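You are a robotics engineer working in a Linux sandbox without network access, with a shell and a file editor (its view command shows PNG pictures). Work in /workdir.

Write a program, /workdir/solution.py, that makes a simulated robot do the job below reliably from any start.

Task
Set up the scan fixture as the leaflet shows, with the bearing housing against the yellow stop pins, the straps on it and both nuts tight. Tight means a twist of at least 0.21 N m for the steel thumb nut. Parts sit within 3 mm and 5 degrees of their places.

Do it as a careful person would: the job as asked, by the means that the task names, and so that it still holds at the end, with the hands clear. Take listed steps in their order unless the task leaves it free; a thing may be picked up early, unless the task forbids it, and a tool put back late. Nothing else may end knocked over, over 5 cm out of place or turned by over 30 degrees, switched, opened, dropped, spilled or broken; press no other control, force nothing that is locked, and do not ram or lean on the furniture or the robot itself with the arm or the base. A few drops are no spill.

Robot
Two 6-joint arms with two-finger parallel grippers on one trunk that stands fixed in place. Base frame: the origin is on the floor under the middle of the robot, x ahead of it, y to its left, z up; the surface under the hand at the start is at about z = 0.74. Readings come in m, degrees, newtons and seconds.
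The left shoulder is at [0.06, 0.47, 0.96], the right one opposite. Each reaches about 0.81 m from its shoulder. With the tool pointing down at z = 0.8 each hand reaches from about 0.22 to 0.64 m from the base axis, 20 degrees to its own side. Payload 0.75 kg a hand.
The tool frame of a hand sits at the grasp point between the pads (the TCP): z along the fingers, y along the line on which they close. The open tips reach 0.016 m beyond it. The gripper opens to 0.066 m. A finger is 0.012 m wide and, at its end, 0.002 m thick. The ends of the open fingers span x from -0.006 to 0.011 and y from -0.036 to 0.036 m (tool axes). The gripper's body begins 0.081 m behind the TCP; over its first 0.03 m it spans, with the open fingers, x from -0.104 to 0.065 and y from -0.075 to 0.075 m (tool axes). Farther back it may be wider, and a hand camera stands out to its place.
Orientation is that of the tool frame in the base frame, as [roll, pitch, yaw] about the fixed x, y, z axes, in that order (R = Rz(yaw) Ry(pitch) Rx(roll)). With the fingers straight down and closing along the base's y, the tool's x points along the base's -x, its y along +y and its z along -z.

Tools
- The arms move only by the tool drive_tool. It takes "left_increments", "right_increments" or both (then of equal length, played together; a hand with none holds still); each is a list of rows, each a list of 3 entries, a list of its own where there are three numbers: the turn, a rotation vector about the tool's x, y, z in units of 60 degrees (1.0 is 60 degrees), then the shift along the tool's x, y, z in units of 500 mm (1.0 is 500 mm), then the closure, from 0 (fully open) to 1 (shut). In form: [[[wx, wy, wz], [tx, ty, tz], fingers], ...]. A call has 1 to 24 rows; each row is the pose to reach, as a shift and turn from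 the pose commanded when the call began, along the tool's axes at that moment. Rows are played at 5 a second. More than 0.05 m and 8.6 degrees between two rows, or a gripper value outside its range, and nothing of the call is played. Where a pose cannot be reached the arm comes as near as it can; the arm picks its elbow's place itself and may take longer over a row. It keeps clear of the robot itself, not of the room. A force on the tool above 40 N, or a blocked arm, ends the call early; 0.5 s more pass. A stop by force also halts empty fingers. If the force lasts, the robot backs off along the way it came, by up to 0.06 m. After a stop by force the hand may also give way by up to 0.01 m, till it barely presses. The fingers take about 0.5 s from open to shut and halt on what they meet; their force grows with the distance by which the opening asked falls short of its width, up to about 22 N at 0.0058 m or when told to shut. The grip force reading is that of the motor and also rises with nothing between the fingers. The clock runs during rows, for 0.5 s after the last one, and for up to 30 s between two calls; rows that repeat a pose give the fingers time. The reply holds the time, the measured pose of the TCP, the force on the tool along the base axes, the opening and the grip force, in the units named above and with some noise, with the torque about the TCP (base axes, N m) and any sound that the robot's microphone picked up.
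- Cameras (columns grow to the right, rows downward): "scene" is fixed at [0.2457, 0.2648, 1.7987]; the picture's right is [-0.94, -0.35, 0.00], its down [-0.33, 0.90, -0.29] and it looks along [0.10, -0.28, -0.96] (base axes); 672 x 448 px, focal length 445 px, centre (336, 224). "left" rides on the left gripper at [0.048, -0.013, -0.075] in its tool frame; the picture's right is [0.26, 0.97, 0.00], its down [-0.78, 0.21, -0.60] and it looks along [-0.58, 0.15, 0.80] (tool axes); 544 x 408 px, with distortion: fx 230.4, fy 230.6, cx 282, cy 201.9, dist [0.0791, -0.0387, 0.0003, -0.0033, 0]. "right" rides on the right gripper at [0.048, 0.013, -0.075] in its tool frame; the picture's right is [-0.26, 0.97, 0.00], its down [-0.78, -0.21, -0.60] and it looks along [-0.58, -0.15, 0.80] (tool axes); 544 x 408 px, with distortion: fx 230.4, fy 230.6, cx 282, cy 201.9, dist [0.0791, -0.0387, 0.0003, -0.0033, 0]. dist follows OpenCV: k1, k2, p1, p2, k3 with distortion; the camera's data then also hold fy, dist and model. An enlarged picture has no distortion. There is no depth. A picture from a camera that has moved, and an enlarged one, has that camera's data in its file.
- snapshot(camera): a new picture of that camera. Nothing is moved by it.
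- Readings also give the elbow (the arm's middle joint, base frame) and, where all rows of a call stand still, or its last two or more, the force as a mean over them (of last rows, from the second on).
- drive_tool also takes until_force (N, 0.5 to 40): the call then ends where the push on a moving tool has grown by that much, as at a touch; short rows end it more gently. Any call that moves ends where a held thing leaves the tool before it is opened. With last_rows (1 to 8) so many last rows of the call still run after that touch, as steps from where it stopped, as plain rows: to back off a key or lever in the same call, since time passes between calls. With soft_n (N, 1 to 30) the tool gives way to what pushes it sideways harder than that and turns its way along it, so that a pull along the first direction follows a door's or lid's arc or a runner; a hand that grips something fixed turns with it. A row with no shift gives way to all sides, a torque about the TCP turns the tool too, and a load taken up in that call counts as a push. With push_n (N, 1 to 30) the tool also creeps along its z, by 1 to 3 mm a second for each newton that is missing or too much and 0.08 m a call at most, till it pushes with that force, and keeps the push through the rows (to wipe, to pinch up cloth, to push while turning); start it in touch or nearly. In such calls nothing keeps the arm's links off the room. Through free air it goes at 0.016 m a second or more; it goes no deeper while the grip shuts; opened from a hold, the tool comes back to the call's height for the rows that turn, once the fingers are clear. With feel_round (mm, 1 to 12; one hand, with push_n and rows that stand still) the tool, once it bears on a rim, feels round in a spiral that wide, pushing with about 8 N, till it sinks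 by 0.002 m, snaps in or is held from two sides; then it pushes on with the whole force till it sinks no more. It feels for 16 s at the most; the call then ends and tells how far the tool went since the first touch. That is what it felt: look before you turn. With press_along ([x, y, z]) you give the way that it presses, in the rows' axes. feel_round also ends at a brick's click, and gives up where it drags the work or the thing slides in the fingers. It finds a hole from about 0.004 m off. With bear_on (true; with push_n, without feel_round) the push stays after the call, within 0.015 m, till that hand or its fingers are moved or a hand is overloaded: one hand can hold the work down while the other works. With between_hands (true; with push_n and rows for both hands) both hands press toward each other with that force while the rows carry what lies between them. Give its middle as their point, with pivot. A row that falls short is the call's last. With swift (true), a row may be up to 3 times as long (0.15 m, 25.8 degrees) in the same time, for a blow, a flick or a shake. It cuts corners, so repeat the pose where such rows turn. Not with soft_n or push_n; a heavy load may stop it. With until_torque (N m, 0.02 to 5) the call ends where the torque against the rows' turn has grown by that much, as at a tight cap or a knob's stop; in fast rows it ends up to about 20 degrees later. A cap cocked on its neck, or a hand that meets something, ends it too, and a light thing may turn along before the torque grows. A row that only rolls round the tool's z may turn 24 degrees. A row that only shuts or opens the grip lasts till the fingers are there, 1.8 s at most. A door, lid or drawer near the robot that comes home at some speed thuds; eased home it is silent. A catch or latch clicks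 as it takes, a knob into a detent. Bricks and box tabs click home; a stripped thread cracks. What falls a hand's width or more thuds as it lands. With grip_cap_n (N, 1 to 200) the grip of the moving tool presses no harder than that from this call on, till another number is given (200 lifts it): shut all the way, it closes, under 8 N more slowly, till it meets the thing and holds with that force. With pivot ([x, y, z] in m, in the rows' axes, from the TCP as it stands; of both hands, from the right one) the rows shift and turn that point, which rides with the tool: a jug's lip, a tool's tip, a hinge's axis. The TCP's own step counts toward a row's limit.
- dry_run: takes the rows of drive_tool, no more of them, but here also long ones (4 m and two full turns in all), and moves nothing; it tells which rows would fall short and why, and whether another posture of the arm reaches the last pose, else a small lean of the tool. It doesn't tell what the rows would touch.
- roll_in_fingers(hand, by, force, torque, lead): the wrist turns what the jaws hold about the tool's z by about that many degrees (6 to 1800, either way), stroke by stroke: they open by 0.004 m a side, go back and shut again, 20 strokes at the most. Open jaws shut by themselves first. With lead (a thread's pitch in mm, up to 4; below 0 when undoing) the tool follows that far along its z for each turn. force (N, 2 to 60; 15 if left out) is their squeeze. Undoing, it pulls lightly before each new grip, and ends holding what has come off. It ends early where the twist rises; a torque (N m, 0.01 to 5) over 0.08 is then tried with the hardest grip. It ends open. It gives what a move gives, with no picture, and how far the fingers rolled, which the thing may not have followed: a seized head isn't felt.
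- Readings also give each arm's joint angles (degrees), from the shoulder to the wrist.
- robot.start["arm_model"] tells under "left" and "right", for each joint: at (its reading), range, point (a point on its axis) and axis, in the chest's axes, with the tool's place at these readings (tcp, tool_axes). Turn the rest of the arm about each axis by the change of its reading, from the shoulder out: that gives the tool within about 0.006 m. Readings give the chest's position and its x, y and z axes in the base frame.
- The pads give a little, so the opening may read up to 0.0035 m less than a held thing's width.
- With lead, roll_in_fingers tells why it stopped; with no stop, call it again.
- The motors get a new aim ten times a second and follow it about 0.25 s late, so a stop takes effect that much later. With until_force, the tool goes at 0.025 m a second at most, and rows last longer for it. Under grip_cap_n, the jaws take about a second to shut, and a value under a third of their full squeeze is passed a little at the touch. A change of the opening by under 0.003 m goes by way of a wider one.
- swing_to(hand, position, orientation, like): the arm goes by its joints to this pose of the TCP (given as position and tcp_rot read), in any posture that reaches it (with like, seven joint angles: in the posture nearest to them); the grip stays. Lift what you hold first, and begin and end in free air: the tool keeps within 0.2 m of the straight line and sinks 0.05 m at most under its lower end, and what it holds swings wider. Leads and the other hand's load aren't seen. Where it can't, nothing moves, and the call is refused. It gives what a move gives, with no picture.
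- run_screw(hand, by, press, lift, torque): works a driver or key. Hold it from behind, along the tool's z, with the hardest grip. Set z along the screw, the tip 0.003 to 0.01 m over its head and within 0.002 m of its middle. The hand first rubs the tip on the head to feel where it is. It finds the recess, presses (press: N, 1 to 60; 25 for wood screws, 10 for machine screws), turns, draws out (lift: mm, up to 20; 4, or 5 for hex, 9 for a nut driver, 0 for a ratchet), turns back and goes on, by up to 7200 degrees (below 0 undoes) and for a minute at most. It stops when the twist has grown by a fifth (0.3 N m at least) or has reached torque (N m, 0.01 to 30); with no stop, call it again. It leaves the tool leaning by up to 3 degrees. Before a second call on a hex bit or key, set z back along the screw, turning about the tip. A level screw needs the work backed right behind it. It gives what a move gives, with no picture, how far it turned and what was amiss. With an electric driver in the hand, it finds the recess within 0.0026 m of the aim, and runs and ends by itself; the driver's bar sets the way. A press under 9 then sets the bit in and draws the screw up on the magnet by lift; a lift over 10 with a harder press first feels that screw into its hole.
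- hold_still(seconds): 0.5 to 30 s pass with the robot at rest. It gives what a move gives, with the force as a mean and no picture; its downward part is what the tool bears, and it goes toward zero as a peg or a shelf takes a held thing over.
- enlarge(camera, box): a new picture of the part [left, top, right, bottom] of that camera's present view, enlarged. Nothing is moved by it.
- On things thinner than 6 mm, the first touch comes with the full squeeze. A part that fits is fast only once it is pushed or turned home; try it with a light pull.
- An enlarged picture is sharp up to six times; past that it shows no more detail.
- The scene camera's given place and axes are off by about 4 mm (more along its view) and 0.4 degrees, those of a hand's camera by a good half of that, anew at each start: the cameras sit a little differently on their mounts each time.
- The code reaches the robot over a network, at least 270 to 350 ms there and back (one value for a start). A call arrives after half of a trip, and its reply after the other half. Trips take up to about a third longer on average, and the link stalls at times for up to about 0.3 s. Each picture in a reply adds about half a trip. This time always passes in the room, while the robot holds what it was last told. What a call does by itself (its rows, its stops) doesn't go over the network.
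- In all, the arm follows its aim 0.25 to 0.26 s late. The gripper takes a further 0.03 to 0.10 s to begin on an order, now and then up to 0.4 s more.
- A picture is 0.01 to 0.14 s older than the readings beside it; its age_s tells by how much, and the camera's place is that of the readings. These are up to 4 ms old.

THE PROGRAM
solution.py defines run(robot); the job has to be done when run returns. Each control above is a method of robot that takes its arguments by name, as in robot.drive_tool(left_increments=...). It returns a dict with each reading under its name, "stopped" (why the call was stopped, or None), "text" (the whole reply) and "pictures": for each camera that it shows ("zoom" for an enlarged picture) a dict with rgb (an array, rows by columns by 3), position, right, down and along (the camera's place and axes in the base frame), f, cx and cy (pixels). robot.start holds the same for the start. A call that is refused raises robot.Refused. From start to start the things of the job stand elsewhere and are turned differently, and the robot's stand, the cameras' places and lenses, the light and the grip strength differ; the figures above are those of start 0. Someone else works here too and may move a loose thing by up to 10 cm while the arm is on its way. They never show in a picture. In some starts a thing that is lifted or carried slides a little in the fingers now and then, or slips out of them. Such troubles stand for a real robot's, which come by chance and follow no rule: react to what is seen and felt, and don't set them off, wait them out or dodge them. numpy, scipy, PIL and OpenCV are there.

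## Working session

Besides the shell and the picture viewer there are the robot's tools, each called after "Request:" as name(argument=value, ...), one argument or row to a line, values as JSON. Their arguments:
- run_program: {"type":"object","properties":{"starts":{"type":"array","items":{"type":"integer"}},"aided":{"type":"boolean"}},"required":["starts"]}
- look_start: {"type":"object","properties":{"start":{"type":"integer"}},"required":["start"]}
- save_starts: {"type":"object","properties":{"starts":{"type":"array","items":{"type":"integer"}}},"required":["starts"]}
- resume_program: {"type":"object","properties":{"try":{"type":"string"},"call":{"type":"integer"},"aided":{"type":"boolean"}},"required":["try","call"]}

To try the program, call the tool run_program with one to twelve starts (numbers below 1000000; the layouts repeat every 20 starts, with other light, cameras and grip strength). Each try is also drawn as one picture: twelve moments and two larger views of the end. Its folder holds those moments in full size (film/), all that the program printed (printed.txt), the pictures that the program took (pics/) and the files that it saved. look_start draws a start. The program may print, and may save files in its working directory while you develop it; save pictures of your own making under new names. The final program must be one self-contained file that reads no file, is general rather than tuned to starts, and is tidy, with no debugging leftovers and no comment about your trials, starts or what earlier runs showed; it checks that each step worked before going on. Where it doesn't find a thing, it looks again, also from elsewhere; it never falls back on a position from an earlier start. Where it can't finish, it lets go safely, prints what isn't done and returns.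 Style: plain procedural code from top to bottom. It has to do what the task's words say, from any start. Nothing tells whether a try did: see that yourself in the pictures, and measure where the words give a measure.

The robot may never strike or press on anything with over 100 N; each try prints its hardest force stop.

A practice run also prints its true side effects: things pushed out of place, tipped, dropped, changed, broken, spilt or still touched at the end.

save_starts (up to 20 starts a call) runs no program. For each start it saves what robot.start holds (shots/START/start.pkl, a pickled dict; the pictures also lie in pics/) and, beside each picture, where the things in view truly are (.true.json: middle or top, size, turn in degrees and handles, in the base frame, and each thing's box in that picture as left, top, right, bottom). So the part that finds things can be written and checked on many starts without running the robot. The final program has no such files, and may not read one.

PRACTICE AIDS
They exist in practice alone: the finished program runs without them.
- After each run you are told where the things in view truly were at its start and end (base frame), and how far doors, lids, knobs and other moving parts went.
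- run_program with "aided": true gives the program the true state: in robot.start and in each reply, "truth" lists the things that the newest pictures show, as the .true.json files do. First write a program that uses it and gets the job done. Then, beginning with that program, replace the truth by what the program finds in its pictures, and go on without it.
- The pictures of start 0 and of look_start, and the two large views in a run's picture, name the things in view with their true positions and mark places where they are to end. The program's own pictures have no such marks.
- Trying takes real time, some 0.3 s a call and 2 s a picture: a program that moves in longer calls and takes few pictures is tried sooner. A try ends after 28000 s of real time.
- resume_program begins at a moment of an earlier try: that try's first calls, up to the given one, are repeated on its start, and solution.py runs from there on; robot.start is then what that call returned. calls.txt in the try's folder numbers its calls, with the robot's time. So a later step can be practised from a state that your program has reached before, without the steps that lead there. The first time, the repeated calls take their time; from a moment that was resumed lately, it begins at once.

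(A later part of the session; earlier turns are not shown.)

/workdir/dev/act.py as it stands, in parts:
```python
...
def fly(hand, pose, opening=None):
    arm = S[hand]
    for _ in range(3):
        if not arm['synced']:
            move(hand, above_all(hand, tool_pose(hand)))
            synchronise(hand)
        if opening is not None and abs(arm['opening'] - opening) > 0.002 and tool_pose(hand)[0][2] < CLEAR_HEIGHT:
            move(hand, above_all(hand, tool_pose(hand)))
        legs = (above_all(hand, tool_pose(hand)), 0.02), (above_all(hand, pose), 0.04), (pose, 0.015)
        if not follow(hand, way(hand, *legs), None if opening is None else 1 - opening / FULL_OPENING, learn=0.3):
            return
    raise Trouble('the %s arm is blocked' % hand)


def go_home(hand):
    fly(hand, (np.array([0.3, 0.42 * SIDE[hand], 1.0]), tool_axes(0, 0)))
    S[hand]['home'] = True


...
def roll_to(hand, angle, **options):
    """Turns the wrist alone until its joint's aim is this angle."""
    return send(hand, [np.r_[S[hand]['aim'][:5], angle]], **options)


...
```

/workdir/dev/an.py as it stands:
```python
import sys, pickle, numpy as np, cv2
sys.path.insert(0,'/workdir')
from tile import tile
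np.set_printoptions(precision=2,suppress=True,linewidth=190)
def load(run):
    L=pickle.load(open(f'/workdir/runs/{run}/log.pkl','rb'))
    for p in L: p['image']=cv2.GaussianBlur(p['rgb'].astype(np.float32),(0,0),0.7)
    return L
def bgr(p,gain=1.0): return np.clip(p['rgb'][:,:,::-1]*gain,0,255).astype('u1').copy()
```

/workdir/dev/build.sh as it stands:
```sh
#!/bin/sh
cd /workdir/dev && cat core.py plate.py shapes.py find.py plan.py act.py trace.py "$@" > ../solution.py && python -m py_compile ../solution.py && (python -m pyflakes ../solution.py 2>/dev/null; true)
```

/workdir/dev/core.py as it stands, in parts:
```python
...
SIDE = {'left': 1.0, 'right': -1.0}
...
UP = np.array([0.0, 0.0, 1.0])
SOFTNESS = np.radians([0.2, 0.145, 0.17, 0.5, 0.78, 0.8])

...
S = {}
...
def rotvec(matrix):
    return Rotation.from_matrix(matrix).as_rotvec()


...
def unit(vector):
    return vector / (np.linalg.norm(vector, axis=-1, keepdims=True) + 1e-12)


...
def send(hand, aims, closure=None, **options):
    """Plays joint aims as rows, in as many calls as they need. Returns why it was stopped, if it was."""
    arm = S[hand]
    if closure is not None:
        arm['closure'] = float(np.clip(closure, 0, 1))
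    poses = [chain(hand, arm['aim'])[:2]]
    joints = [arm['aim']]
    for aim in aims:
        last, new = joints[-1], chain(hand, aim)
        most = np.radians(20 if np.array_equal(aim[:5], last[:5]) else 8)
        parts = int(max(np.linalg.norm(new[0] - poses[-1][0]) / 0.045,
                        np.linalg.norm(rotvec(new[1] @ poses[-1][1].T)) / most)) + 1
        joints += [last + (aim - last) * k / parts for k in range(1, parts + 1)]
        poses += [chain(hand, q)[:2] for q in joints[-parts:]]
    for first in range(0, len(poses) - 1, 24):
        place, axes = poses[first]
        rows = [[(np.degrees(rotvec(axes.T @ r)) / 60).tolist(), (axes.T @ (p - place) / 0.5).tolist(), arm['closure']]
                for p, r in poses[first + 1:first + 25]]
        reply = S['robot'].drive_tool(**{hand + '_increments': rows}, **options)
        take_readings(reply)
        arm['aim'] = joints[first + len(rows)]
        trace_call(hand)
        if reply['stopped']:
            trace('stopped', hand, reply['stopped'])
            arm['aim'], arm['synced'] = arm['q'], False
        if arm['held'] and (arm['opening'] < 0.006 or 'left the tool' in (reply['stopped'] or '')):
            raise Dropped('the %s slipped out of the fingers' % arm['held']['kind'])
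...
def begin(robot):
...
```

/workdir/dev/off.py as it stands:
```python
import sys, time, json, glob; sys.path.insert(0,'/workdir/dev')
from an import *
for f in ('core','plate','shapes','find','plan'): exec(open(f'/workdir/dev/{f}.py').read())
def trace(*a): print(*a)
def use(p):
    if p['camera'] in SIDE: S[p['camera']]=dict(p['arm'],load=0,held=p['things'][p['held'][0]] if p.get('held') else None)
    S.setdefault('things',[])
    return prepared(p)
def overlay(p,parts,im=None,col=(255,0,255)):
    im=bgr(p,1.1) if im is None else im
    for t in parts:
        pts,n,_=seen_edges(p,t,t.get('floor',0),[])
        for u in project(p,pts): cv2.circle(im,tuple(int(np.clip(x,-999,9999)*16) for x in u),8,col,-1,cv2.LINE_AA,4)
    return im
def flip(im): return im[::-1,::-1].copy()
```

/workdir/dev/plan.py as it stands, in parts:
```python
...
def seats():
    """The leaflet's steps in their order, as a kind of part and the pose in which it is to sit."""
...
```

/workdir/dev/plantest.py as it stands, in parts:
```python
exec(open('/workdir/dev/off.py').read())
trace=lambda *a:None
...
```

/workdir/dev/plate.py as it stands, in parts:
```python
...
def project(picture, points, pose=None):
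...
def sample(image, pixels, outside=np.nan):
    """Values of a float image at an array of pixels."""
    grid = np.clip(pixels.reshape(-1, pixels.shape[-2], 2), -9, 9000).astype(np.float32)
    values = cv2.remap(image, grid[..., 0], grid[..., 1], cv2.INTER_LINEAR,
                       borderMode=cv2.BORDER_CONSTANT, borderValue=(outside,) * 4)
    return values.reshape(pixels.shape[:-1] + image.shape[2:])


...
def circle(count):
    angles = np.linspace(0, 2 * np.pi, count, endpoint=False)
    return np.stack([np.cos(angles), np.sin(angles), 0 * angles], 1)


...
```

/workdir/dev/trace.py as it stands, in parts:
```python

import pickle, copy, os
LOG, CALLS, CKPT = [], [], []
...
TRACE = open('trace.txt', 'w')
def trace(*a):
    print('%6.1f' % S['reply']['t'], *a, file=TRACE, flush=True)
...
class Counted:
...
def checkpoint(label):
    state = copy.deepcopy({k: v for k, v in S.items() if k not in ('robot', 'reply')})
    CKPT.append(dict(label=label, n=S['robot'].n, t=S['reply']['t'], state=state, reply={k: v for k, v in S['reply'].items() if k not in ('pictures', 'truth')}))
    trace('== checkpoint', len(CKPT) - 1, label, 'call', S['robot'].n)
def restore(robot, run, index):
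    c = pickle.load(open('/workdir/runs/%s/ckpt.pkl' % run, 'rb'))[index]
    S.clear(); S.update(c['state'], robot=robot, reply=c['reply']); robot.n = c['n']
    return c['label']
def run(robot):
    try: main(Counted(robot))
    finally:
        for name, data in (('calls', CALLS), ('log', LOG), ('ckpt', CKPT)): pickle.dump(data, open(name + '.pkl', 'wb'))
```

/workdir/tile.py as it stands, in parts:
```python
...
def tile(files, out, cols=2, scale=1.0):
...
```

View /tmp/a.png

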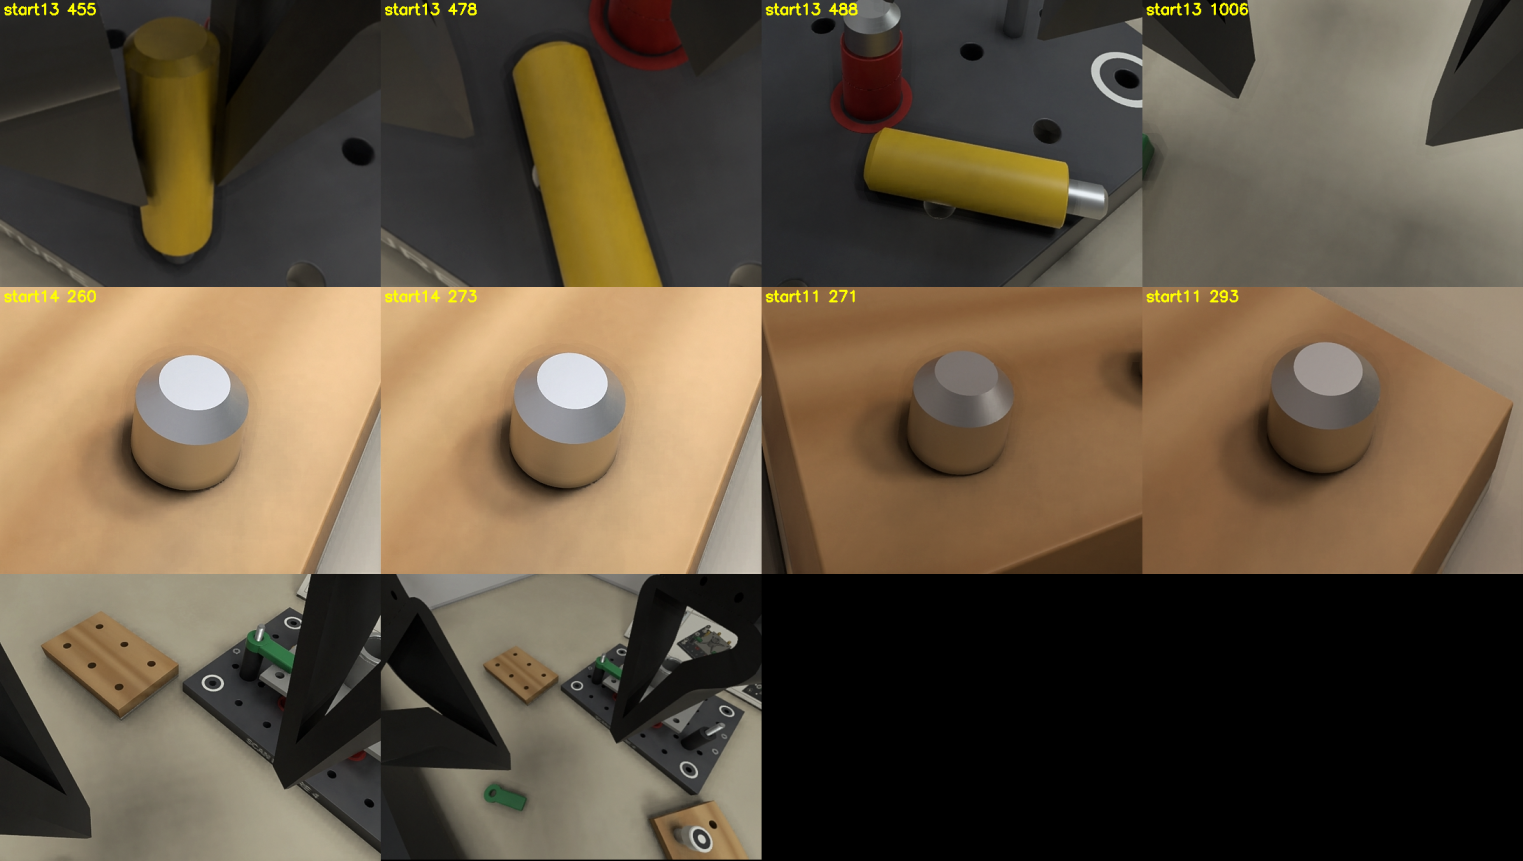

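```bash
cd /workdir && awk '$1>385 && $1<409' runs/012_start13/trace.txt | cut -c1-130; cat > /tmp/v1.py <<'E'
exec(open('/workdir/dev/off.py').read())
ims=[]
L=load('012_start13')
for p in L:
    if 385<p['t']<456:
        p=use(p); S['things']=p['things']
        im=flip(overlay(p,[S['right']['held']] if p['held'] else [])); cv2.putText(im,' %.0f'%p['t'],(5,20),0,0.7,(0,255,255),2); ims.append(im)
tile(ims,'/tmp/a.png',3,0.85)
C=pickle.load(open('/workdir/runs/012_start13/calls.pkl','rb'))
for c in C:
    if 400<c['t']<440: print(c['t'],np.degrees(c['q']),np.degrees(c['q']-c['aim']),np.degrees(c['bias']),c['force'])
E
python /tmp/v1.py
```

```text
 391.8 take right pin lean 6 moved [ 0.54 -0.72  0.14] 0.96
 395.2    miss [ 1.57 -1.78 -0.45]
 396.7    miss [-0.47  0.06 -0.49]
 397.9    shut 14.1 [-2.01  2.58 -0.49]
 400.1    lifted [-1.55 -1.47 -1.9 ] [-2.0, -1.4, -4.2]
 404.7    over [-2.04  1.59 15.02] [0.1, 0.3, 0.2]
 404.7 plate right [-0.11  0.59  0.27 -0.33 -0.04 -0.07]
 404.7    in hand [-2.65 -1.81 -0.04] [-0.09  1.42  0.  ] 0.1
 404.7    in hand [-2.89 -2.8   7.59] [-0.09 -3.52  0.  ] 0.62
 404.7    in hand [-4.67 -1.96  9.  ] [-0.04 -2.99  0.  ] 0.43
 408.5    miss [1.7  0.52 4.61]
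400.1 [ 31.28  24.02 105.27   1.69  47.35  -1.18] [ 0.09  1.41  0.78 -0.35  0.14  0.13] [ 0.07  0.   -0.09 -0.14  0.2   0.12] [-2.0, -1.4, -4.2]
404.7 [44.3  59.11 38.99  2.11 78.27 -1.36] [ 0.08  1.26  0.67  0.17 -0.16 -0.17] [ 0.07  0.   -0.09 -0.14  0.2   0.12] [0.1, 0.3, 0.2]
408.5 [44.3  70.64 18.7   2.   90.05 -0.6 ] [-0.15  1.18 -0.08  0.2   0.43 -0.03] [ 0.11  0.04  0.01 -0.04  0.07  0.  ] [-1.2, -2.5, 1.6]
410.1 [44.37 71.36 17.29  1.7  91.11 -0.7 ] [-0.14  2.22 -2.12 -0.02  1.68  0.04] [ 0.05  0.03 -0.31  0.05  0.22  0.03] [-5.1, -5.9, 2.4]
411.8 [44.35 69.39 21.45  1.7  88.43 -0.8 ] [-0.16  1.    1.21 -0.11 -0.43 -0.15] [ 0.01  0.31 -1.15  0.01  0.8   0.01] [9.7, 8.9, 2.4]
415.2 [44.4  69.36 21.6   1.71 87.32 -0.69] [-0.31 -1.19  1.42 -0.16 -0.81 -0.31] [-0.03 -0.2  -0.37 -0.02  0.3  -0.04] [-1.6, -2.4, 11.8]
416.9 [44.41 69.68 20.37  1.71 88.57 -0.67] [-0.12 -0.01  1.22 -0.13 -0.83 -0.07] [-0.03 -0.2  -0.37 -0.02  0.3  -0.04] [6.6, 7.2, 6.1]
418.7 [44.49 69.71 21.72  2.1  88.29 -0.69] [-0.05 -0.37  2.91  0.24 -1.55 -0.08] [-0.05 -0.59 -0.02 -0.05 -0.14 -0.05] [5.3, 4.9, 1.9]
420.2 [44.56 71.41 18.22  1.92 90.31 -0.67] [ 0.11  0.95  0.29  0.23 -0.08 -0.08] [-0.03 -0.97  0.86  0.08 -0.7  -0.06] [-1.4, -1.0, -0.1]
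423.1 [44.56 70.09 20.08  1.6  89.07 -0.68] [ 0.35  1.05 -0.17  0.03  0.26 -0.08] [ 0.01 -0.67  0.34  0.13 -0.44 -0.06] [4.0, 4.3, 3.2]
424.7 [44.51 70.45 19.3   1.65 89.86 -0.6 ] [ 0.16  0.29  1.06 -0.05 -0.47 -0.02] [ 0.01 -0.67  0.34  0.13 -0.44 -0.06] [4.3, 4.8, 7.6]
426.6 [44.55 71.09 18.26  1.9  92.84 -0.58] [ 0.04 -0.22  2.36  0.21 -0.95 -0.06] [ 0.01 -0.67  0.34  0.13 -0.44 -0.06] [-6.5, -5.8, 0.7]
428.4 [44.59 70.82 18.61  1.64 92.6  -0.67] [ 0.13 -0.78  3.23  0.07 -1.35 -0.13] [ 0.03 -0.96  0.86  0.18 -0.62 -0.06] [-7.7, -7.0, 3.6]
430.3 [44.54 69.81 20.7   1.7  91.48 -0.56] [ 0.14 -1.98  5.61  0.01 -2.77 -0.13] [ 0.05 -1.15  1.15  0.13 -0.91 -0.09] [2.9, 3.8, 6.1]
434.1 [44.56 69.54 21.32  1.59 90.39 -0.56] [ 0.17 -3.68  6.36 -0.14 -3.36  0.01] [ 0.06 -1.15  1.15  0.1  -1.15 -0.08] [-5.0, -4.1, 11.6]
436.0 [44.47 71.61 17.11  1.79 93.21 -0.76] [ 0.21 -0.18  2.02  0.06 -1.29 -0.09] [ 0.06 -1.15  1.15  0.1  -1.15 -0.08] [0.7, -0.1, 3.8]
437.8 [44.46 71.17 17.98  1.64 93.19 -0.58] [ 0.13 -0.62  2.88 -0.05 -1.31 -0.11] [ 0.08 -1.15  1.15  0.1  -1.15 -0.12] [-4.2, -5.1, 2.0]
439.7 [44.45 70.2  19.99  1.68 92.17 -0.59] [ 0.13 -1.59  4.89 -0.1  -2.28  0.07] [ 0.09 -1.15  1.15  0.05 -1.15 -0.08] [-1.7, -1.6, 5.4]
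```

View /tmp/a.png

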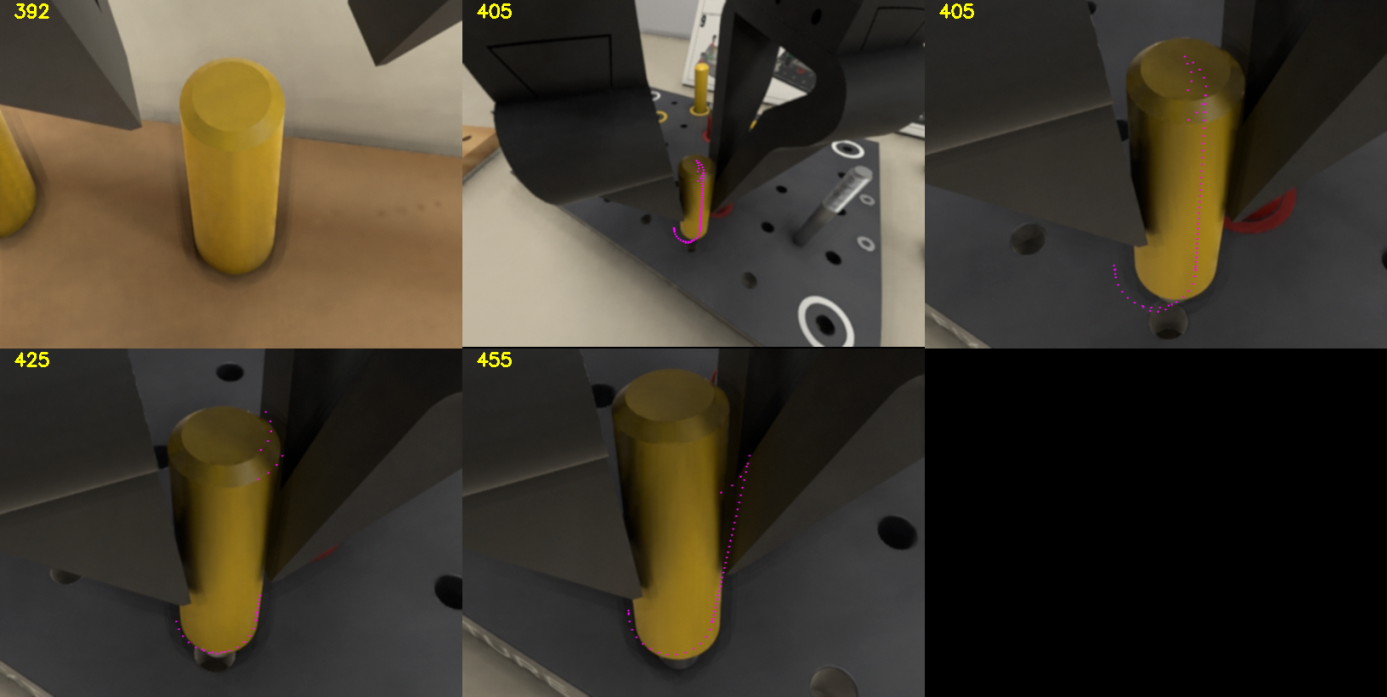

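```bash
cd /workdir
cat > /tmp/v1.py <<'E'
exec(open('/workdir/dev/off.py').read())
ims=[]
for run in ('012_start13','012_start0','012_start14'):
  L=load(run)
  for hand in SIDE:
    P=[p for p in L if p['camera']==hand and abs(p['opening']-0.066)<0.001 and 400<p['f']<420][:2]
    for p in P:
        use(p)
        for side in (-1,1):
            u=project(p,np.array([[0.0085,side*0.033,0.016]]),p['arm']['mount'])[0]
            if 45<u[0]<500 and 45<u[1]<400:
                im=cv2.getRectSubPix(bgr(p,1.4),(100,100),tuple(map(float,u)))
                im=cv2.resize(im,None,fx=3,fy=3,interpolation=cv2.INTER_CUBIC); cv2.circle(im,(150,150),3,(0,0,255),-1)
                cv2.putText(im,run[4:]+hand+str(side),(5,20),0,0.5,(0,255,255),1); ims.append(im)
print(len(ims))
tile(ims,'/tmp/a.png',4,1)
E
python /tmp/v1.py
```

```text
12
```

View /tmp/a.png

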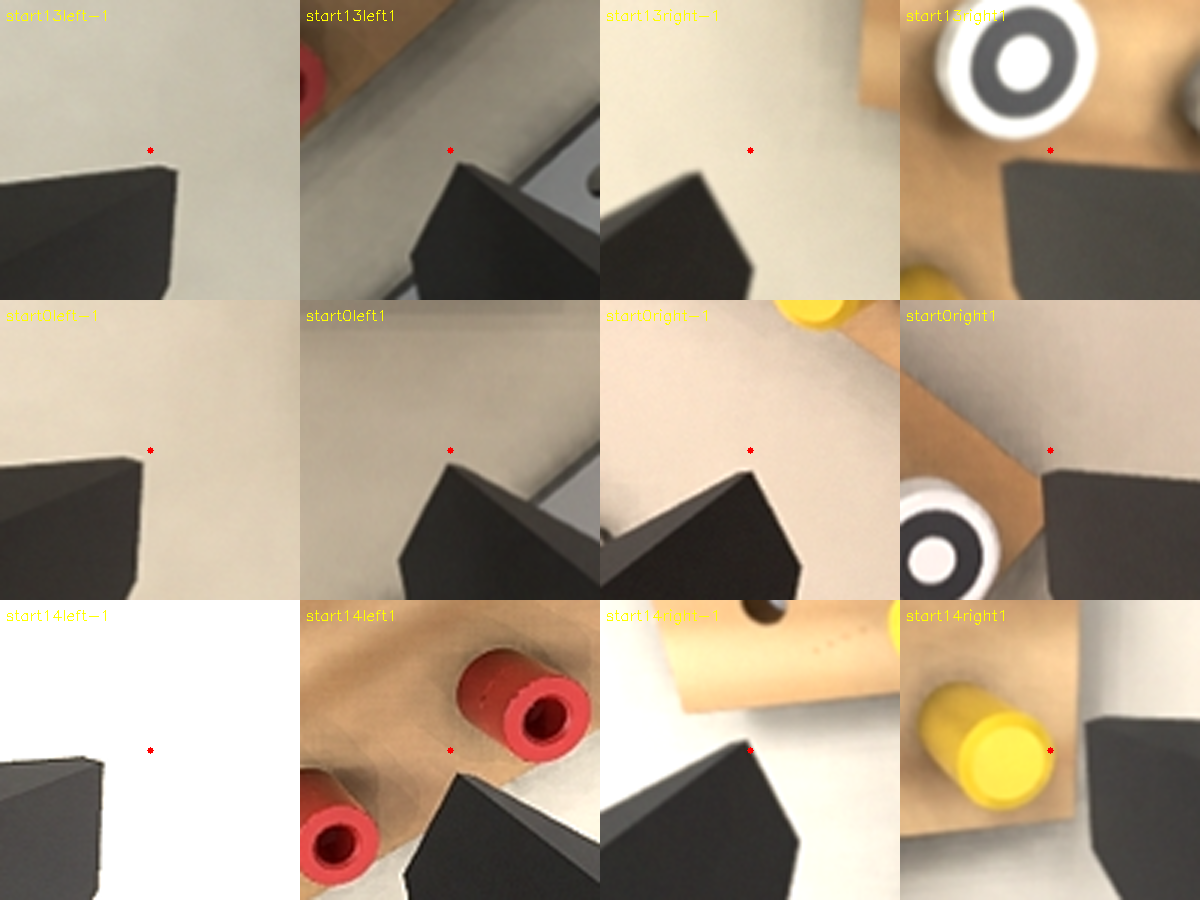

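```bash
cd /workdir && cat > dev/fingerfit.py <<'E'
exec(open('/workdir/dev/off.py').read())
import os
from scipy.optimize import minimize
D=[]
for run in sorted(glob.glob('/workdir/runs/009_*')+glob.glob('/workdir/runs/012_*')):
    L=pickle.load(open(run+'/log.pkl','rb'))
    for hand in SIDE:
        P=[p for p in L if p['camera']==hand and abs(p['opening']-0.066)<0.001 and 420<p['f']<435][:1]
        for p in P:
            p['light']=np.log(cv2.GaussianBlur(p['rgb'].astype(np.float32).max(2),(0,0),0.7)+10); D.append((os.path.basename(run),hand,p))
print(len(D))
def edges(sh,opening):
    xa,xb,zt,t,sb,sa,st=sh
    poly=np.array([(xb-sb*15,0,zt-15),(xb,0,zt),(xa,0,zt),(xa,t,zt),(xa+sa*15,t+st*15,zt-15)])/1000+[0,opening/2,0]
    s=np.linspace(0.08,0.92,12)[:,None]
    pts=np.vstack([poly[i]+(poly[i+1]-poly[i])*s for i in (0,1,3)]); ways=np.vstack([np.tile(poly[i+1]-poly[i],(12,1)) for i in (0,1,3)])
    return np.vstack([pts,pts*[1,-1,1]]),np.vstack([ways,-ways*[1,-1,1]])
def merit(p,sh,shifts,width):
    m=p['arm']['mount']; pts,ways=edges(sh,p['opening'])
    n=unit(project(p,pts+ways*0.01,m)-project(p,pts,m))[:,::-1]*[1,-1]*width
    px=project(p,pts+shifts[:,None],m)
    d=np.nan_to_num(sample(p['light'],px-n)-sample(p['light'],px+n))
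    return (d/(np.abs(d)+0.5)).mean(1)
def fit(p,sh):
    g=np.random.default_rng(0); s=np.zeros(3)
    for sp,w in ((0.009,6),(0.003,3),(0.001,1.5),(0.0004,1)):
        c=s+g.uniform(-1,1,(1000,3))*sp; m=merit(p,sh,c,w); s=c[m.argmax()]
    return s,m.max()
sh=np.array([8.5,-1.5,16,2.5,0.12,0.3,0.256])
print(merit(D[0][2],sh,np.zeros((1,3)),10))
for it in range(6):
    F=[fit(p,sh) for _,_,p in D]; Sx=np.array([f[0] for f in F])
    print(sh,np.mean([f[1] for f in F]).round(3),'mean',Sx.mean(0)*1000,'sd',Sx.std(0)*1000)
    free=[0,1,3,4,5,6]
    def cost(x,w):
        s2=sh.copy(); s2[free]=x*[1,1,1,.1,.1,.1]
        return -np.mean([merit(p,s2,s[None],w)[0] for (_,_,p),s in zip(D,Sx)])
    x=minimize(cost,sh[free]/[1,1,1,.1,.1,.1],args=(2 if it<2 else 1,),method='Powell',options=dict(maxfev=300,xtol=0.02)).x; sh[free]=x*[1,1,1,.1,.1,.1]
for (r,h,p),f in zip(D,F): print(r,h[0],f[0]*1000,round(f[1],2),end=' | ')
E
python dev/fingerfit.py
```

```text
36
[-0.26]
[ 8.5  -1.5  16.    2.5   0.12  0.3   0.26] 0.051 mean [1.94 0.64 2.57] sd [8.52 7.08 6.27]
[ 8.73 -1.97 16.    4.29  0.06  0.29 -0.02] 0.062 mean [-0.41 -1.33 -0.48] sd [7.96 6.91 6.71]
[ 8.72 -3.01 16.    4.82 -0.1   0.28 -0.09] 0.077 mean [-0.61 -1.19 -0.04] sd [7.42 6.83 7.01]
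[ 8.91 -3.3  16.    5.   -0.13  0.25 -0.1 ] 0.082 mean [-1.18 -1.18  0.26] sd [7.37 6.38 6.53]
[ 9.05 -3.67 16.    5.18 -0.18  0.24 -0.13] 0.085 mean [-1.45 -1.48  0.72] sd [7.27 6.09 6.97]
[ 9.5  -3.96 16.    5.48 -0.22  0.21 -0.2 ] 0.114 mean [-2.55 -1.96 -1.94] sd [6.08 6.59 6.31]
009_start0 l [7.91 6.23 9.65] 0.07 | 009_start0 r [ 8.95 -6.72  5.31] 0.08 | 009_start1 l [-11.96  -4.79  -5.3 ] 0.07 | 009_start1 r [ 2.4  -8.66 -6.68] 0.1 | 009_start12 l [7.46 5.83 9.54] 0.07 | 009_start12 r [-1.64 -7.34 -2.28] 0.08 | 009_start15 l [-9.34 -6.27  2.44] 0.08 | 009_start15 r [-2.19 -6.1  -9.67] 0.11 | 009_start18 l [-11.43  -4.7   -0.62] 0.08 | 009_start18 r [-1.91 -6.97 -8.24] 0.13 | 009_start2 l [ -4.97 -10.09  -8.31] 0.08 | 009_start2 r [-1.05 -7.84 -6.16] 0.13 | 009_start3 l [-0.87 -5.85  1.38] 0.07 | 009_start3 r [-3.37 -6.25 -0.31] 0.09 | 009_start5 l [-11.53  -4.46  -2.13] 0.07 | 009_start5 r [-2.62 -6.88 -5.09] 0.13 | 009_start8 l [-2.72 -7.17  0.32] 0.05 | 009_start8 r [-4.5  -2.19  3.55] 0.1 | 009_start9 l [-10.61  -5.72   4.4 ] 0.08 | 009_start9 r [-2.42 -5.62 -5.84] 0.13 | 012_start0 l [-0.2   7.21 -8.17] 0.18 | 012_start0 r [ 6.26 -6.62  9.07] 0.18 | 012_start10 l [ 2.19  6.71 -8.01] 0.17 | 012_start10 r [-4.64  9.09 -4.21] 0.13 | 012_start11 l [-10.66   2.07   9.42] 0.12 | 012_start11 r [10.67 -4.84  1.81] 0.16 | 012_start13 l [-8.23 -8.3  -7.08] 0.13 | 012_start13 r [-6.43  6.85 -9.08] 0.12 | 012_start14 l [-9.37  0.21  9.38] 0.13 | 012_start14 r [-7.78  8.55 -4.26] 0.18 | 012_start2 l [-2.64  5.97 -9.5 ] 0.11 | 012_start2 r [-5.55  9.72 -9.1 ] 0.14 | 012_start4 l [-6.59  6.19 -6.54] 0.11 | 012_start4 r [  5.7  -12.35   4.39] 0.12 | 012_start7 l [ 1.04  7.27 -9.33] 0.16 | 012_start7 r [ 0.63 -6.9  -4.62] 0.16 | 
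```

```bash
cd /workdir && sed -i "s/d=np.nan_to_num(sample(p\['light'\],px-n)-sample(p\['light'\],px+n))/d=np.nan_to_num(sample(p['light'],px+n)-sample(p['light'],px-n))/" dev/fingerfit.py && python dev/fingerfit.py
```

```text
36
[0.26]
[ 8.5  -1.5  16.    2.5   0.12  0.3   0.26] 0.366 mean [-1.27  0.81  1.33] sd [2.58 2.02 5.07]
[ 8.69 -0.92 16.    2.75  0.19  0.26  0.26] 0.386 mean [-1.34  0.83  1.45] sd [2.54 2.34 5.28]
[ 8.74 -0.88 16.    2.82  0.18  0.25  0.26] 0.388 mean [-1.22  0.75  1.1 ] sd [2.44 2.24 5.  ]
[ 8.73 -0.86 16.    2.81  0.18  0.25  0.26] 0.388 mean [-1.24  0.76  1.17] sd [2.44 2.24 4.98]
[ 8.73 -0.85 16.    2.81  0.18  0.25  0.26] 0.388 mean [-1.24  0.76  1.15] sd [2.45 2.26 4.99]
[ 8.73 -0.85 16.    2.81  0.18  0.25  0.26] 0.388 mean [-1.24  0.76  1.15] sd [2.45 2.26 4.99]
009_start0 l [-2.98  1.49  2.58] 0.24 | 009_start0 r [-6.95  1.52 10.45] 0.22 | 009_start1 l [-4.07  5.05  7.08] 0.23 | 009_start1 r [-2.46 -0.46  6.79] 0.22 | 009_start12 l [-2.73 -0.15  1.34] 0.3 | 009_start12 r [-6.32  0.47  9.03] 0.18 | 009_start15 l [ 0.73 -0.06  2.07] 0.26 | 009_start15 r [-2.54  1.69 -1.44] 0.22 | 009_start18 l [-0.35  1.5   1.13] 0.26 | 009_start18 r [ 2.14 -0.1  -3.92] 0.23 | 009_start2 l [-3.69  4.69  7.94] 0.24 | 009_start2 r [ 1.24 -1.63 -4.53] 0.23 | 009_start3 l [-1.42  4.23  4.39] 0.24 | 009_start3 r [-4.57  1.11  8.99] 0.2 | 009_start5 l [-6.23  6.16  6.7 ] 0.23 | 009_start5 r [-2.02  0.39  1.5 ] 0.24 | 009_start8 l [ 2.82 -3.56 -9.34] 0.26 | 009_start8 r [-3.31  4.19  5.89] 0.23 | 009_start9 l [-0.56  0.71  3.74] 0.29 | 009_start9 r [-1.87  3.44  9.25] 0.25 | 012_start0 l [-1.18 -0.25 -1.22] 0.59 | 012_start0 r [-2.3  -0.73 -0.12] 0.56 | 012_start10 l [ 0.81 -1.02  0.13] 0.61 | 012_start10 r [ 0.7  -1.87  2.27] 0.58 | 012_start11 l [ 0.51  0.03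 -6.86] 0.62 | 012_start11 r [0.51 2.27 1.37] 0.59 | 012_start13 l [-2.19  1.92  1.24] 0.57 | 012_start13 r [-0.16 -3.77 -2.14] 0.46 | 012_start14 l [ 0.45 -1.78 -6.3 ] 0.64 | 012_start14 r [ 2.1   1.98 -3.47] 0.55 | 012_start2 l [ 2.72 -1.24 -3.89] 0.63 | 012_start2 r [-0.19 -0.96 -0.97] 0.6 | 012_start4 l [-1.68 -0.51 -2.  ] 0.55 | 012_start4 r [ 0.91  2.46 -5.28] 0.56 | 012_start7 l [ 0.09 -0.31 -2.77] 0.55 | 012_start7 r [-0.72  0.34  1.91] 0.57 | 
```

```bash
cd /workdir && python - <<'E'
s=open('dev/fingerfit.py').read()
s=s.replace("glob.glob('/workdir/runs/009_*')+","glob.glob('/workdir/runs/011_start1')+")
s=s.replace("range(6)","range(3)")
s=s[:s.index("for (r,h,p),f in zip")]
s+='''
class R: pass
out=[]
for i in range(20):
    r=R(); r.start=pickle.load(open(f'/workdir/shots/{i}/start.pkl','rb')); begin(r)
    for hand in SIDE:
        p=dict(r.start['pictures'][hand],opening=0.066,arm=dict(mount=S[hand]['mount']))
        p['light']=np.log(cv2.GaussianBlur(p['rgb'].astype(np.float32).max(2),(0,0),0.5)+10)
        s,m=fit(p,sh); out.append(np.r_[s*1000,m])
        for (run,h,q),f in zip(D,F):
            if run.endswith('start%d'%i) and h==hand: print(i,hand,s*1000,round(m,2),f[0]*1000,round(f[1],2))
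out=np.array(out); g=out[:,3]>0.42; print(g.sum(),out[g].mean(0),out[g].std(0))
'''
open('dev/fingerfit.py','w').write(s)
E
python dev/fingerfit.py
```

```text
18
[0.47]
[ 8.5  -1.5  16.    2.5   0.12  0.3   0.26] 0.539 mean [ 0.18 -0.35 -1.88] sd [1.45 1.59 2.92]
[ 8.68 -0.92 16.    2.82  0.17  0.26  0.25] 0.574 mean [ 0.14 -0.35 -1.74] sd [1.44 1.6  2.9 ]
[ 8.68 -0.91 16.    2.82  0.17  0.26  0.25] 0.574 mean [ 0.15 -0.35 -1.74] sd [1.44 1.6  2.91]
0 left [-1.13 -0.26 -1.39] 0.54 [-1.18 -0.25 -1.22] 0.59
0 right [-3.43 -2.37  3.43] 0.43 [-2.26 -0.73 -0.19] 0.56
1 left [ 2.87 -1.53 -5.84] 0.5 [ 2.85 -1.56 -5.43] 0.56
1 right [-0.88 -1.36  1.56] 0.41 [-0.63 -1.24  2.1 ] 0.54
2 left [ 2.91 -1.27 -4.36] 0.61 [ 2.7  -1.3  -3.86] 0.63
2 right [-0.53 -1.1   0.02] 0.54 [-0.19 -1.01 -1.04] 0.61
4 left [-1.8  -0.44 -2.  ] 0.59 [-1.68 -0.51 -2.  ] 0.55
4 right [ 0.79  2.41 -5.27] 0.6 [ 0.91  2.46 -5.28] 0.55
7 left [-0.04 -0.26 -2.69] 0.58 [ 0.09 -0.31 -2.77] 0.55
7 right [-0.68  0.33  1.39] 0.58 [-0.72  0.34  1.91] 0.58
10 left [ 0.92 -1.07 -0.31] 0.54 [ 0.81 -1.02  0.13] 0.61
10 right [ 0.61 -1.87  2.26] 0.59 [ 0.7  -1.87  2.27] 0.58
11 left [ 0.44  0.06 -6.79] 0.61 [ 0.51  0.03 -6.86] 0.62
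11 right [0.61 2.27 0.96] 0.63 [0.49 2.26 1.48] 0.59
13 left [-1.92  1.8   0.05] 0.62 [-2.17  1.91  1.28] 0.57
13 right [-0.09 -3.8  -2.53] 0.44 [-0.15 -3.73 -2.21] 0.46
14 left [ 0.6  -1.73 -6.95] 0.57 [ 0.45 -1.77 -6.28] 0.64
14 right [ 2.09  2.02 -3.67] 0.55 [ 2.11  2.03 -3.41] 0.55
36 [-0.34  0.13 -1.13  0.55] [1.69 1.54 2.72 0.06]
```

```bash
cd /workdir && python - <<'E'
p='/workdir/dev/core.py'; s=open(p).read()
s=s.replace("""        rows = [[(np.degrees(rotvec(axes.T @ r)) / 60).tolist(), (axes.T @ (p - place) / 0.5).tolist(), arm['closure']]
                for p, r in poses[first + 1:first + 25]]
""","""        rows = [np.round([np.degrees(rotvec(axes.T @ r)) / 60, axes.T @ (p - place) / 0.5], 7).tolist() + [arm['closure']]
                for p, r in poses[first + 1:first + 25]]
""")
open(p,'w').write(s)
p='/workdir/dev/trace.py'; s=open(p).read()
s=s.replace("""    try: main(Counted(robot))
""","""    try: main(Counted(robot))
    except Exception:
        import traceback; traceback.print_exc(file=TRACE); print('EXCEPTION')
""").replace("    finally:\n","    finally:\n        trace('wall', time.time() - T0, 'cpu', time.process_time())\n").replace("import pickle, copy, os","import pickle, copy, os, time\nT0 = time.time()")
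open(p,'w').write(s)
E
grep checkpoint runs/012_start0/trace.txt | tail -3; tail -12 runs/012_start0/trace.txt; tail -4 runs/012_start0/calls.txt
cat > dev/e7.py <<'E'
def main(robot):
    index = restore(robot, '012_start0', 14)[0]
    for name, row in (('exact', [[0, 0, 1/3], [0, 0, 0], 0]), ('tiny', [[1e-17, 0, 1/3], [0, 1e-17, 0], 0])):
        try:
            robot.drive_tool(right_increments=[row, [[0, 0, 0], [0, 0, 0], 0]]); trace(name, 'ok')
        except robot.Refused as r: trace(name, r)
    S['right']['closure'] = 0
    try:
        roll_to('right', 1.0); roll_to('right', 0.0)
    except robot.Refused as r:
        trace('roll refused'); return
    for index, (kind, seat) in list(enumerate(seats()))[index:index + 2]:
        S['tag'] = kind
        checkpoint((index, kind))
        fit(kind, seat)
    for hand in SIDE:
        go_home(hand)
E
dev/build.sh e7.py
```

```text
 636.1 == checkpoint 12 (12, 'strap') call 317
 707.2 == checkpoint 13 (13, 'strap') call 347
 780.1 == checkpoint 14 (14, 'nut') call 377
 843.6    nut at [-0.06 -0.34  7.28] 0.73
 845.8    miss [-0.51 -0.48  2.12]
 847.2    miss [-0.88 -0.11  2.11]
 848.7    miss [-1.13  0.41  0.41]
 853.1    shut 27.0 [ 0.28 -1.05  3.6 ] 0.0
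 861.6    twist, lag, opening, xyz
 [[ 0.12  0.15  0.15  0.11  0.12  0.11]
 [-0.81 -0.76 -0.82 -0.89 -0.62 -0.6 ]
 [27.   27.   27.   27.   27.   27.  ]
 [-0.2  -0.09  0.23  0.45  0.75  0.64]
 [-0.8  -0.36 -0.08 -0.46 -0.47 -1.  ]
 [ 3.31  3.16  2.97  3.08  2.62  2.59]]
418 858.8 s drive_tool
419 860.2 s drive_tool
420 861.6 s drive_tool
421 863.3 s drive_tool
```

```bash
cd /workdir && python - <<'E'
p='/workdir/dev/core.py'; s=open(p).read()
s=s.replace("""        most = np.radians(20 if np.array_equal(aim[:5], last[:5]) else 8)
        parts = int(max(np.linalg.norm(new[0] - poses[-1][0]) / 0.045,
                        np.linalg.norm(rotvec(new[1] @ poses[-1][1].T)) / most)) + 1
""","""        if np.array_equal(aim[:5], last[:5]):
            parts = int(abs(aim[5] - last[5]) / np.radians(20)) + 1
        else:
            parts = int(max(np.linalg.norm(new[0] - poses[-1][0]) / 0.045, np.abs(aim - last).max() / np.radians(30),
                            np.linalg.norm(rotvec(new[1] @ poses[-1][1].T)) / np.radians(8))) + 1
""").replace("0.78, 0.8])","0.78, 5.7])")
open(p,'w').write(s)
E
cat > dev/e7.py <<'E'
def main(robot):
    index = restore(robot, '012_start0', 14)[0]
    for index, (kind, seat) in list(enumerate(seats()))[index:index + 2]:
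        S['tag'] = kind
        checkpoint((index, kind))
        fit(kind, seat)
    for hand in SIDE:
        go_home(hand)
E
dev/build.sh e7.py
```

```text
(no output)
```

Request:
resume_program(
  try="012_start0",
  call=377,
  aided=true,
)

```text
start 0: the program ran to its end; ended at 1293 s after 303 calls; force stops 6, the hardest at 65 N; side effects: none; picture: runs/013_start0/film.png
truly, at the start (base frame, m): red standoff middle [0.439, 0.291, 0.769], turned -114.0 degrees; rest button middle [0.393, 0.311, 0.762], turned -114.0 degrees; yellow stop pin middle [0.441, -0.216, 0.781], turned -106.0 degrees; red standoff middle [0.42, 0.247, 0.769], turned -114.0 degrees; rest button middle [0.374, 0.267, 0.762], turned -114.0 degrees; yellow stop pin middle [0.427, -0.262, 0.781], turned -106.0 degrees; red standoff middle [0.401, 0.203, 0.769], turned -114.0 degrees; rest button middle [0.355, 0.223, 0.762], turned -114.0 degrees; yellow stop pin middle [0.414, -0.308, 0.781], turned -106.0 degrees; white target post middle [0.393, -0.202, 0.774], turned -106.0 degrees; white target post middle [0.379, -0.248, 0.774], turned -106.0 degrees; white target post middle [0.366, -0.294, 0.774], turned -106.0 degrees; white target post middle [0.352, -0.341, 0.774], turned -106.0 degrees; bearing housing middle [0.596, 0.294, 0.76], turned -69.0 degrees; clamp sleeve middle [0.542, -0.215, 0.762], turned -106.0 degrees; green clamp strap middle [0.617, -0.207, 0.745], turned -98.0 degrees
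truly, at the end (base frame, m): red standoff middle [0.518, 0.04, 0.763], turned -101.0 degrees; yellow stop pin middle [0.64, -0.039, 0.777], turned -133.0 degrees; yellow stop pin middle [0.598, 0.08, 0.776], turned -74.0 degrees; yellow stop pin middle [0.64, 0.04, 0.777], turned -80.0 degrees; white target post middle [0.393, -0.202, 0.774], turned -106.0 degrees; white target post middle [0.379, -0.248, 0.774], turned -106.0 degrees; white target post middle [0.366, -0.294, 0.774], turned -106.0 degrees; white target post middle [0.352, -0.341, 0.774], turned -106.0 degrees; bearing housing middle [0.562, -0.003, 0.814], turned -91.0 degrees; clamp sleeve middle [0.518, -0.1, 0.778], turned -95.0 degrees; green clamp strap middle [0.518, 0.081, 0.805], turned -90.0 degrees; clamp sleeve middle [0.518, 0.101, 0.778], turned -85.0 degrees; green clamp strap middle [0.518, -0.082, 0.805], turned 90.0 degrees; steel thumb nut middle [0.518, -0.1, 0.818], turned -93.0 degrees; steel thumb nut middle [0.518, 0.1, 0.818], turned -38.0 degrees; long peg block middle [0.396, -0.278, 0.75], turned -106.0 degrees
```

```bash
cd /workdir; grep -E "nut at|shut|stopped|SOUND|wall|sits|twist" -A1 runs/013_start0/trace.txt | grep -vE "miss|^--|twist, lag" | cut -c1-120 | tail -n +8
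```

```text
 847.4    shut 27.2 [0.1  0.11 0.77] -0.03
 [[ 0.13  0.13  0.15  0.09  0.06  0.15]
 861.8    nut at [0.52 0.01 5.83] 0.72
 867.0    shut 26.700000000000003 [ 0.24 -0.06 -0.32] -0.01
 [[ 0.11  0.14  0.12  0.1   0.13  0.11]
 881.2    nut at [ 0.4  -0.03  4.74] 0.75
 887.5    shut 26.5 [0.17 0.52 0.56] -0.01
 [[ 0.15  0.17  0.16  0.13  0.12  0.09]
 901.7    nut at [0.46 0.05 3.84] 0.77
 907.8    shut 26.8 [ 0.09  0.97 -0.74] 0.05
 [[ 0.13  0.18  0.11  0.14  0.09  0.12]
 921.9    nut at [ 0.48 -0.14  2.99] 0.69
 929.8    shut 26.700000000000003 [ 0.34 -0.04  2.05] 0.01
 [[ 0.11  0.13  0.12  0.1   0.12  0.15]
 943.9    nut at [ 0.43 -0.13  1.59] 0.7
 947.3    shut 26.8 [ 0.56 -0.4   0.76] 0.03
 [[ 0.13  0.15  0.15  0.09  0.12  0.14]
 961.4    nut at [ 0.56 -0.02  0.77] 0.7
 964.8    shut 26.8 [ 0.47 -0.27  1.29] 0.08
 [[ 0.14  0.12  0.11  0.11  0.12  0.13]
 979.0    nut at [ 0.46 -0.1   0.06] 0.77
 983.8    shut 27.3 [ 0.57 -0.69  1.21] 0.06
 [[ 0.2   0.23  0.33]
 992.6    sits [ 0.05 -0.15  0.76] [0.25 0.08 0.  ] 0.78
 992.6 == checkpoint 1 (15, 'nut') call 504
1005.4    shut 26.599999999999998 [-0.69 -0.62 -0.62]
1007.2    lifted [0.44 0.03 0.58] [3.6, 1.3, -2.9]
1024.3    nut at [0.68 0.35 7.6 ] 0.82
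1034.1    shut 26.5 [-2.63  1.54 -0.81] 0.0
 [[ 0.11  0.14  0.11  0.12  0.12  0.17]
1049.1    nut at [0.33 0.18 5.97] 0.77
1055.8    shut 26.9 [-0.18  1.8  -1.55] 0.04
 [[ 0.1   0.14  0.11  0.08  0.12  0.11]
1070.6    nut at [0.48 0.06 5.3 ] 0.77
1075.2    shut 26.9 [-0.1   1.89 -1.2 ] 0.11
 [[ 0.14  0.12  0.14  0.09  0.14  0.09]
1089.7    nut at [0.26 0.21 4.27] 0.81
1094.5    shut 26.599999999999998 [-0.61  1.69 -0.08] 0.08
 [[ 0.11  0.13  0.11  0.11  0.12  0.09]
1109.0    nut at [0.36 0.15 3.43] 0.77
1112.3    shut 27.0 [-1.01  1.58  0.04] 0.09
 [[ 0.14  0.11  0.12  0.09  0.11  0.1 ]
1126.7    nut at [0.4  0.11 2.54] 0.72
1130.0    shut 26.700000000000003 [-1.46  1.64 -0.44] 0.14
 [[ 0.12  0.12  0.08  0.14  0.07  0.11]
1144.8    nut at [0.42 0.16 1.71] 0.75
1152.3    shut 26.9 [-2.58  1.43 -1.53] -0.01
 [[ 0.11  0.14  0.12  0.1   0.1   0.13]
1166.7    nut at [0.48 0.12 0.17] 0.76
1169.9    shut 26.8 [-0.59  1.71  0.81] 0.1
1178.1 stopped right stopped in row 1 (right hand): the held thing left the tool; the commanded pose is now the measured
 [[  0.17   0.15   0.26   0.21   0.26  -0.1 ]
1182.8 stopped right stopped in row 9 (right hand): the force on the tool passed its limit at 65 N (the readings are fro
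1182.8    nut at [-0.26  0.13 -0.65] 0.27
1185.4 stopped right stopped in row 7 (right hand): the force on the tool passed its limit at 40 N (the readings are fro
1187.5 stopped right stopped in row 7 (right hand): the force on the tool passed its limit at 40 N (the readings are fro
1189.3 stopped right stopped in row 6 (right hand): the force on the tool passed its limit at 40 N (the readings are fro
1193.6    shut 0.0 [ 7.25  1.23 12.93] -0.05
 [[-0.09  0.07  0.07  0.09  0.09  0.07]
1208.1    nut at [ 0.27  0.3  -0.11] 0.75
1217.2    shut 26.4 [0.94 1.83 3.93] -0.01
1221.5 stopped right stopped in row 3 (right hand): the held thing left the tool; the commanded pose is now the measured
 [[  0.22   0.25  -0.08   0.08   0.24   0.17]
1227.3 stopped right stopped in row 1 (right hand): the force on the tool passed its limit at 48 N (the readings are fro
1232.0    nut at [ 0.45  0.32 -0.52] 0.57
1235.8 stopped right stopped in row 12 (right hand): the force on the tool passed its limit at 40 N (the readings are fr
1245.9    shut 0.1 [ 11.54 -13.67   4.96] -0.06
 [[  0.12   0.16   0.1    0.22   0.1    0.05]
1260.3    nut at [0.36 0.53 0.45] 0.85
1269.9    shut 26.599999999999998 [-1.89  1.57  3.75] 0.05
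 [[ 0.11  0.14  0.13  0.14  0.18  0.33]
1283.2    sits [-0.06  0.68  0.29] [-0.14  0.22 -0.  ] 0.8
1293.0 wall 1177.789234161377 cpu 5.23998152
```

```bash
cd /workdir && awk '/ 983.8 /,/ 992.6 /' runs/013_start0/trace.txt | cut -c1-110; awk '/^1169.9 /,/^1182.8 /' runs/013_start0/trace.txt | cut -c1-110; awk '/^1217.2 /,/^1227.3 /' runs/013_start0/trace.txt | cut -c1-110;  awk '/^1269.9 /,/^1283.2 /' runs/013_start0/trace.txt | cut -c1-110; cat > /tmp/v1.py <<'E'
exec(open('/workdir/dev/off.py').read())
ims=[]
L=load('013_start0')
for p in L:
    if 985<p['t']<993 or 1160<p['t']<1210:
        im=flip(bgr(p,1.2)); cv2.putText(im,' %.0f'%p['t'],(5,20),0,0.7,(0,255,255),2); ims.append(im)
tile(ims,'/tmp/a.png',3,0.75)
E
python /tmp/v1.py
```

```text
 983.8    shut 27.3 [ 0.57 -0.69  1.21] 0.06
 988.1    twist, lag, opening, xyz
 [[ 0.2   0.23  0.33]
 [-0.62 -0.75 -0.84]
 [27.3  27.3  27.3 ]
 [ 0.7   0.7  -1.7 ]
 [-0.35 -0.42  0.79]
 [ 0.92  1.25  0.25]]
 992.6    sits [ 0.05 -0.15  0.76] [0.25 0.08 0.  ] 0.78
1169.9    shut 26.8 [-0.59  1.71  0.81] 0.1
1178.1 stopped right stopped in row 1 (right hand): the held thing left the tool; the commanded pose is now th
1178.1    twist, lag, opening, xyz
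 [[  0.17   0.15   0.26   0.21   0.26  -0.1 ]
 [  0.72   0.69   0.69   0.62   0.47   0.  ]
 [ 26.8   26.8   27.3   27.1   20.2    0.3 ]
 [  0.15   0.34  -1.79  -2.64 -10.01 -14.63]
 [  1.32   0.26  -1.95  -0.17  13.23  16.76]
 [  0.83   0.57   1.59   0.87   0.97   1.66]]
1182.8 stopped right stopped in row 9 (right hand): the force on the tool passed its limit at 65 N (the readin
1217.2    shut 26.4 [0.94 1.83 3.93] -0.01
1221.5 stopped right stopped in row 3 (right hand): the held thing left the tool; the commanded pose is now th
1226.2    twist, lag, opening, xyz
 [[  0.22   0.25  -0.08   0.08   0.24   0.17]
 [  0.75   0.92   0.     1.25   1.78   1.38]
 [ 22.     3.8    0.1    0.1    0.1    0.1 ]
 [  8.97   2.17  -2.69  -4.6   -8.66 -15.05]
 [ -6.47 -17.41 -19.01 -17.13 -17.6  -15.02]
 [  4.52   4.15   4.55   5.29   5.97   6.4 ]]
1227.3 stopped right stopped in row 1 (right hand): the force on the tool passed its limit at 48 N (the readin
1269.9    shut 26.599999999999998 [-1.89  1.57  3.75] 0.05
1278.4    twist, lag, opening, xyz
 [[ 0.11  0.14  0.13  0.14  0.18  0.33]
 [ 0.8   0.92  0.86  1.11  1.17  1.45]
 [26.6  26.6  26.6  26.6  26.6  26.6 ]
 [-0.99  0.13  0.61 -0.29 -1.26 -1.48]
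 [ 2.12  1.73  0.37 -0.52 -0.54  1.27]
 [ 3.39  3.4   3.39  3.48  3.25  3.27]]
1283.2    sits [-0.06  0.68  0.29] [-0.14  0.22 -0.  ] 0.8
```

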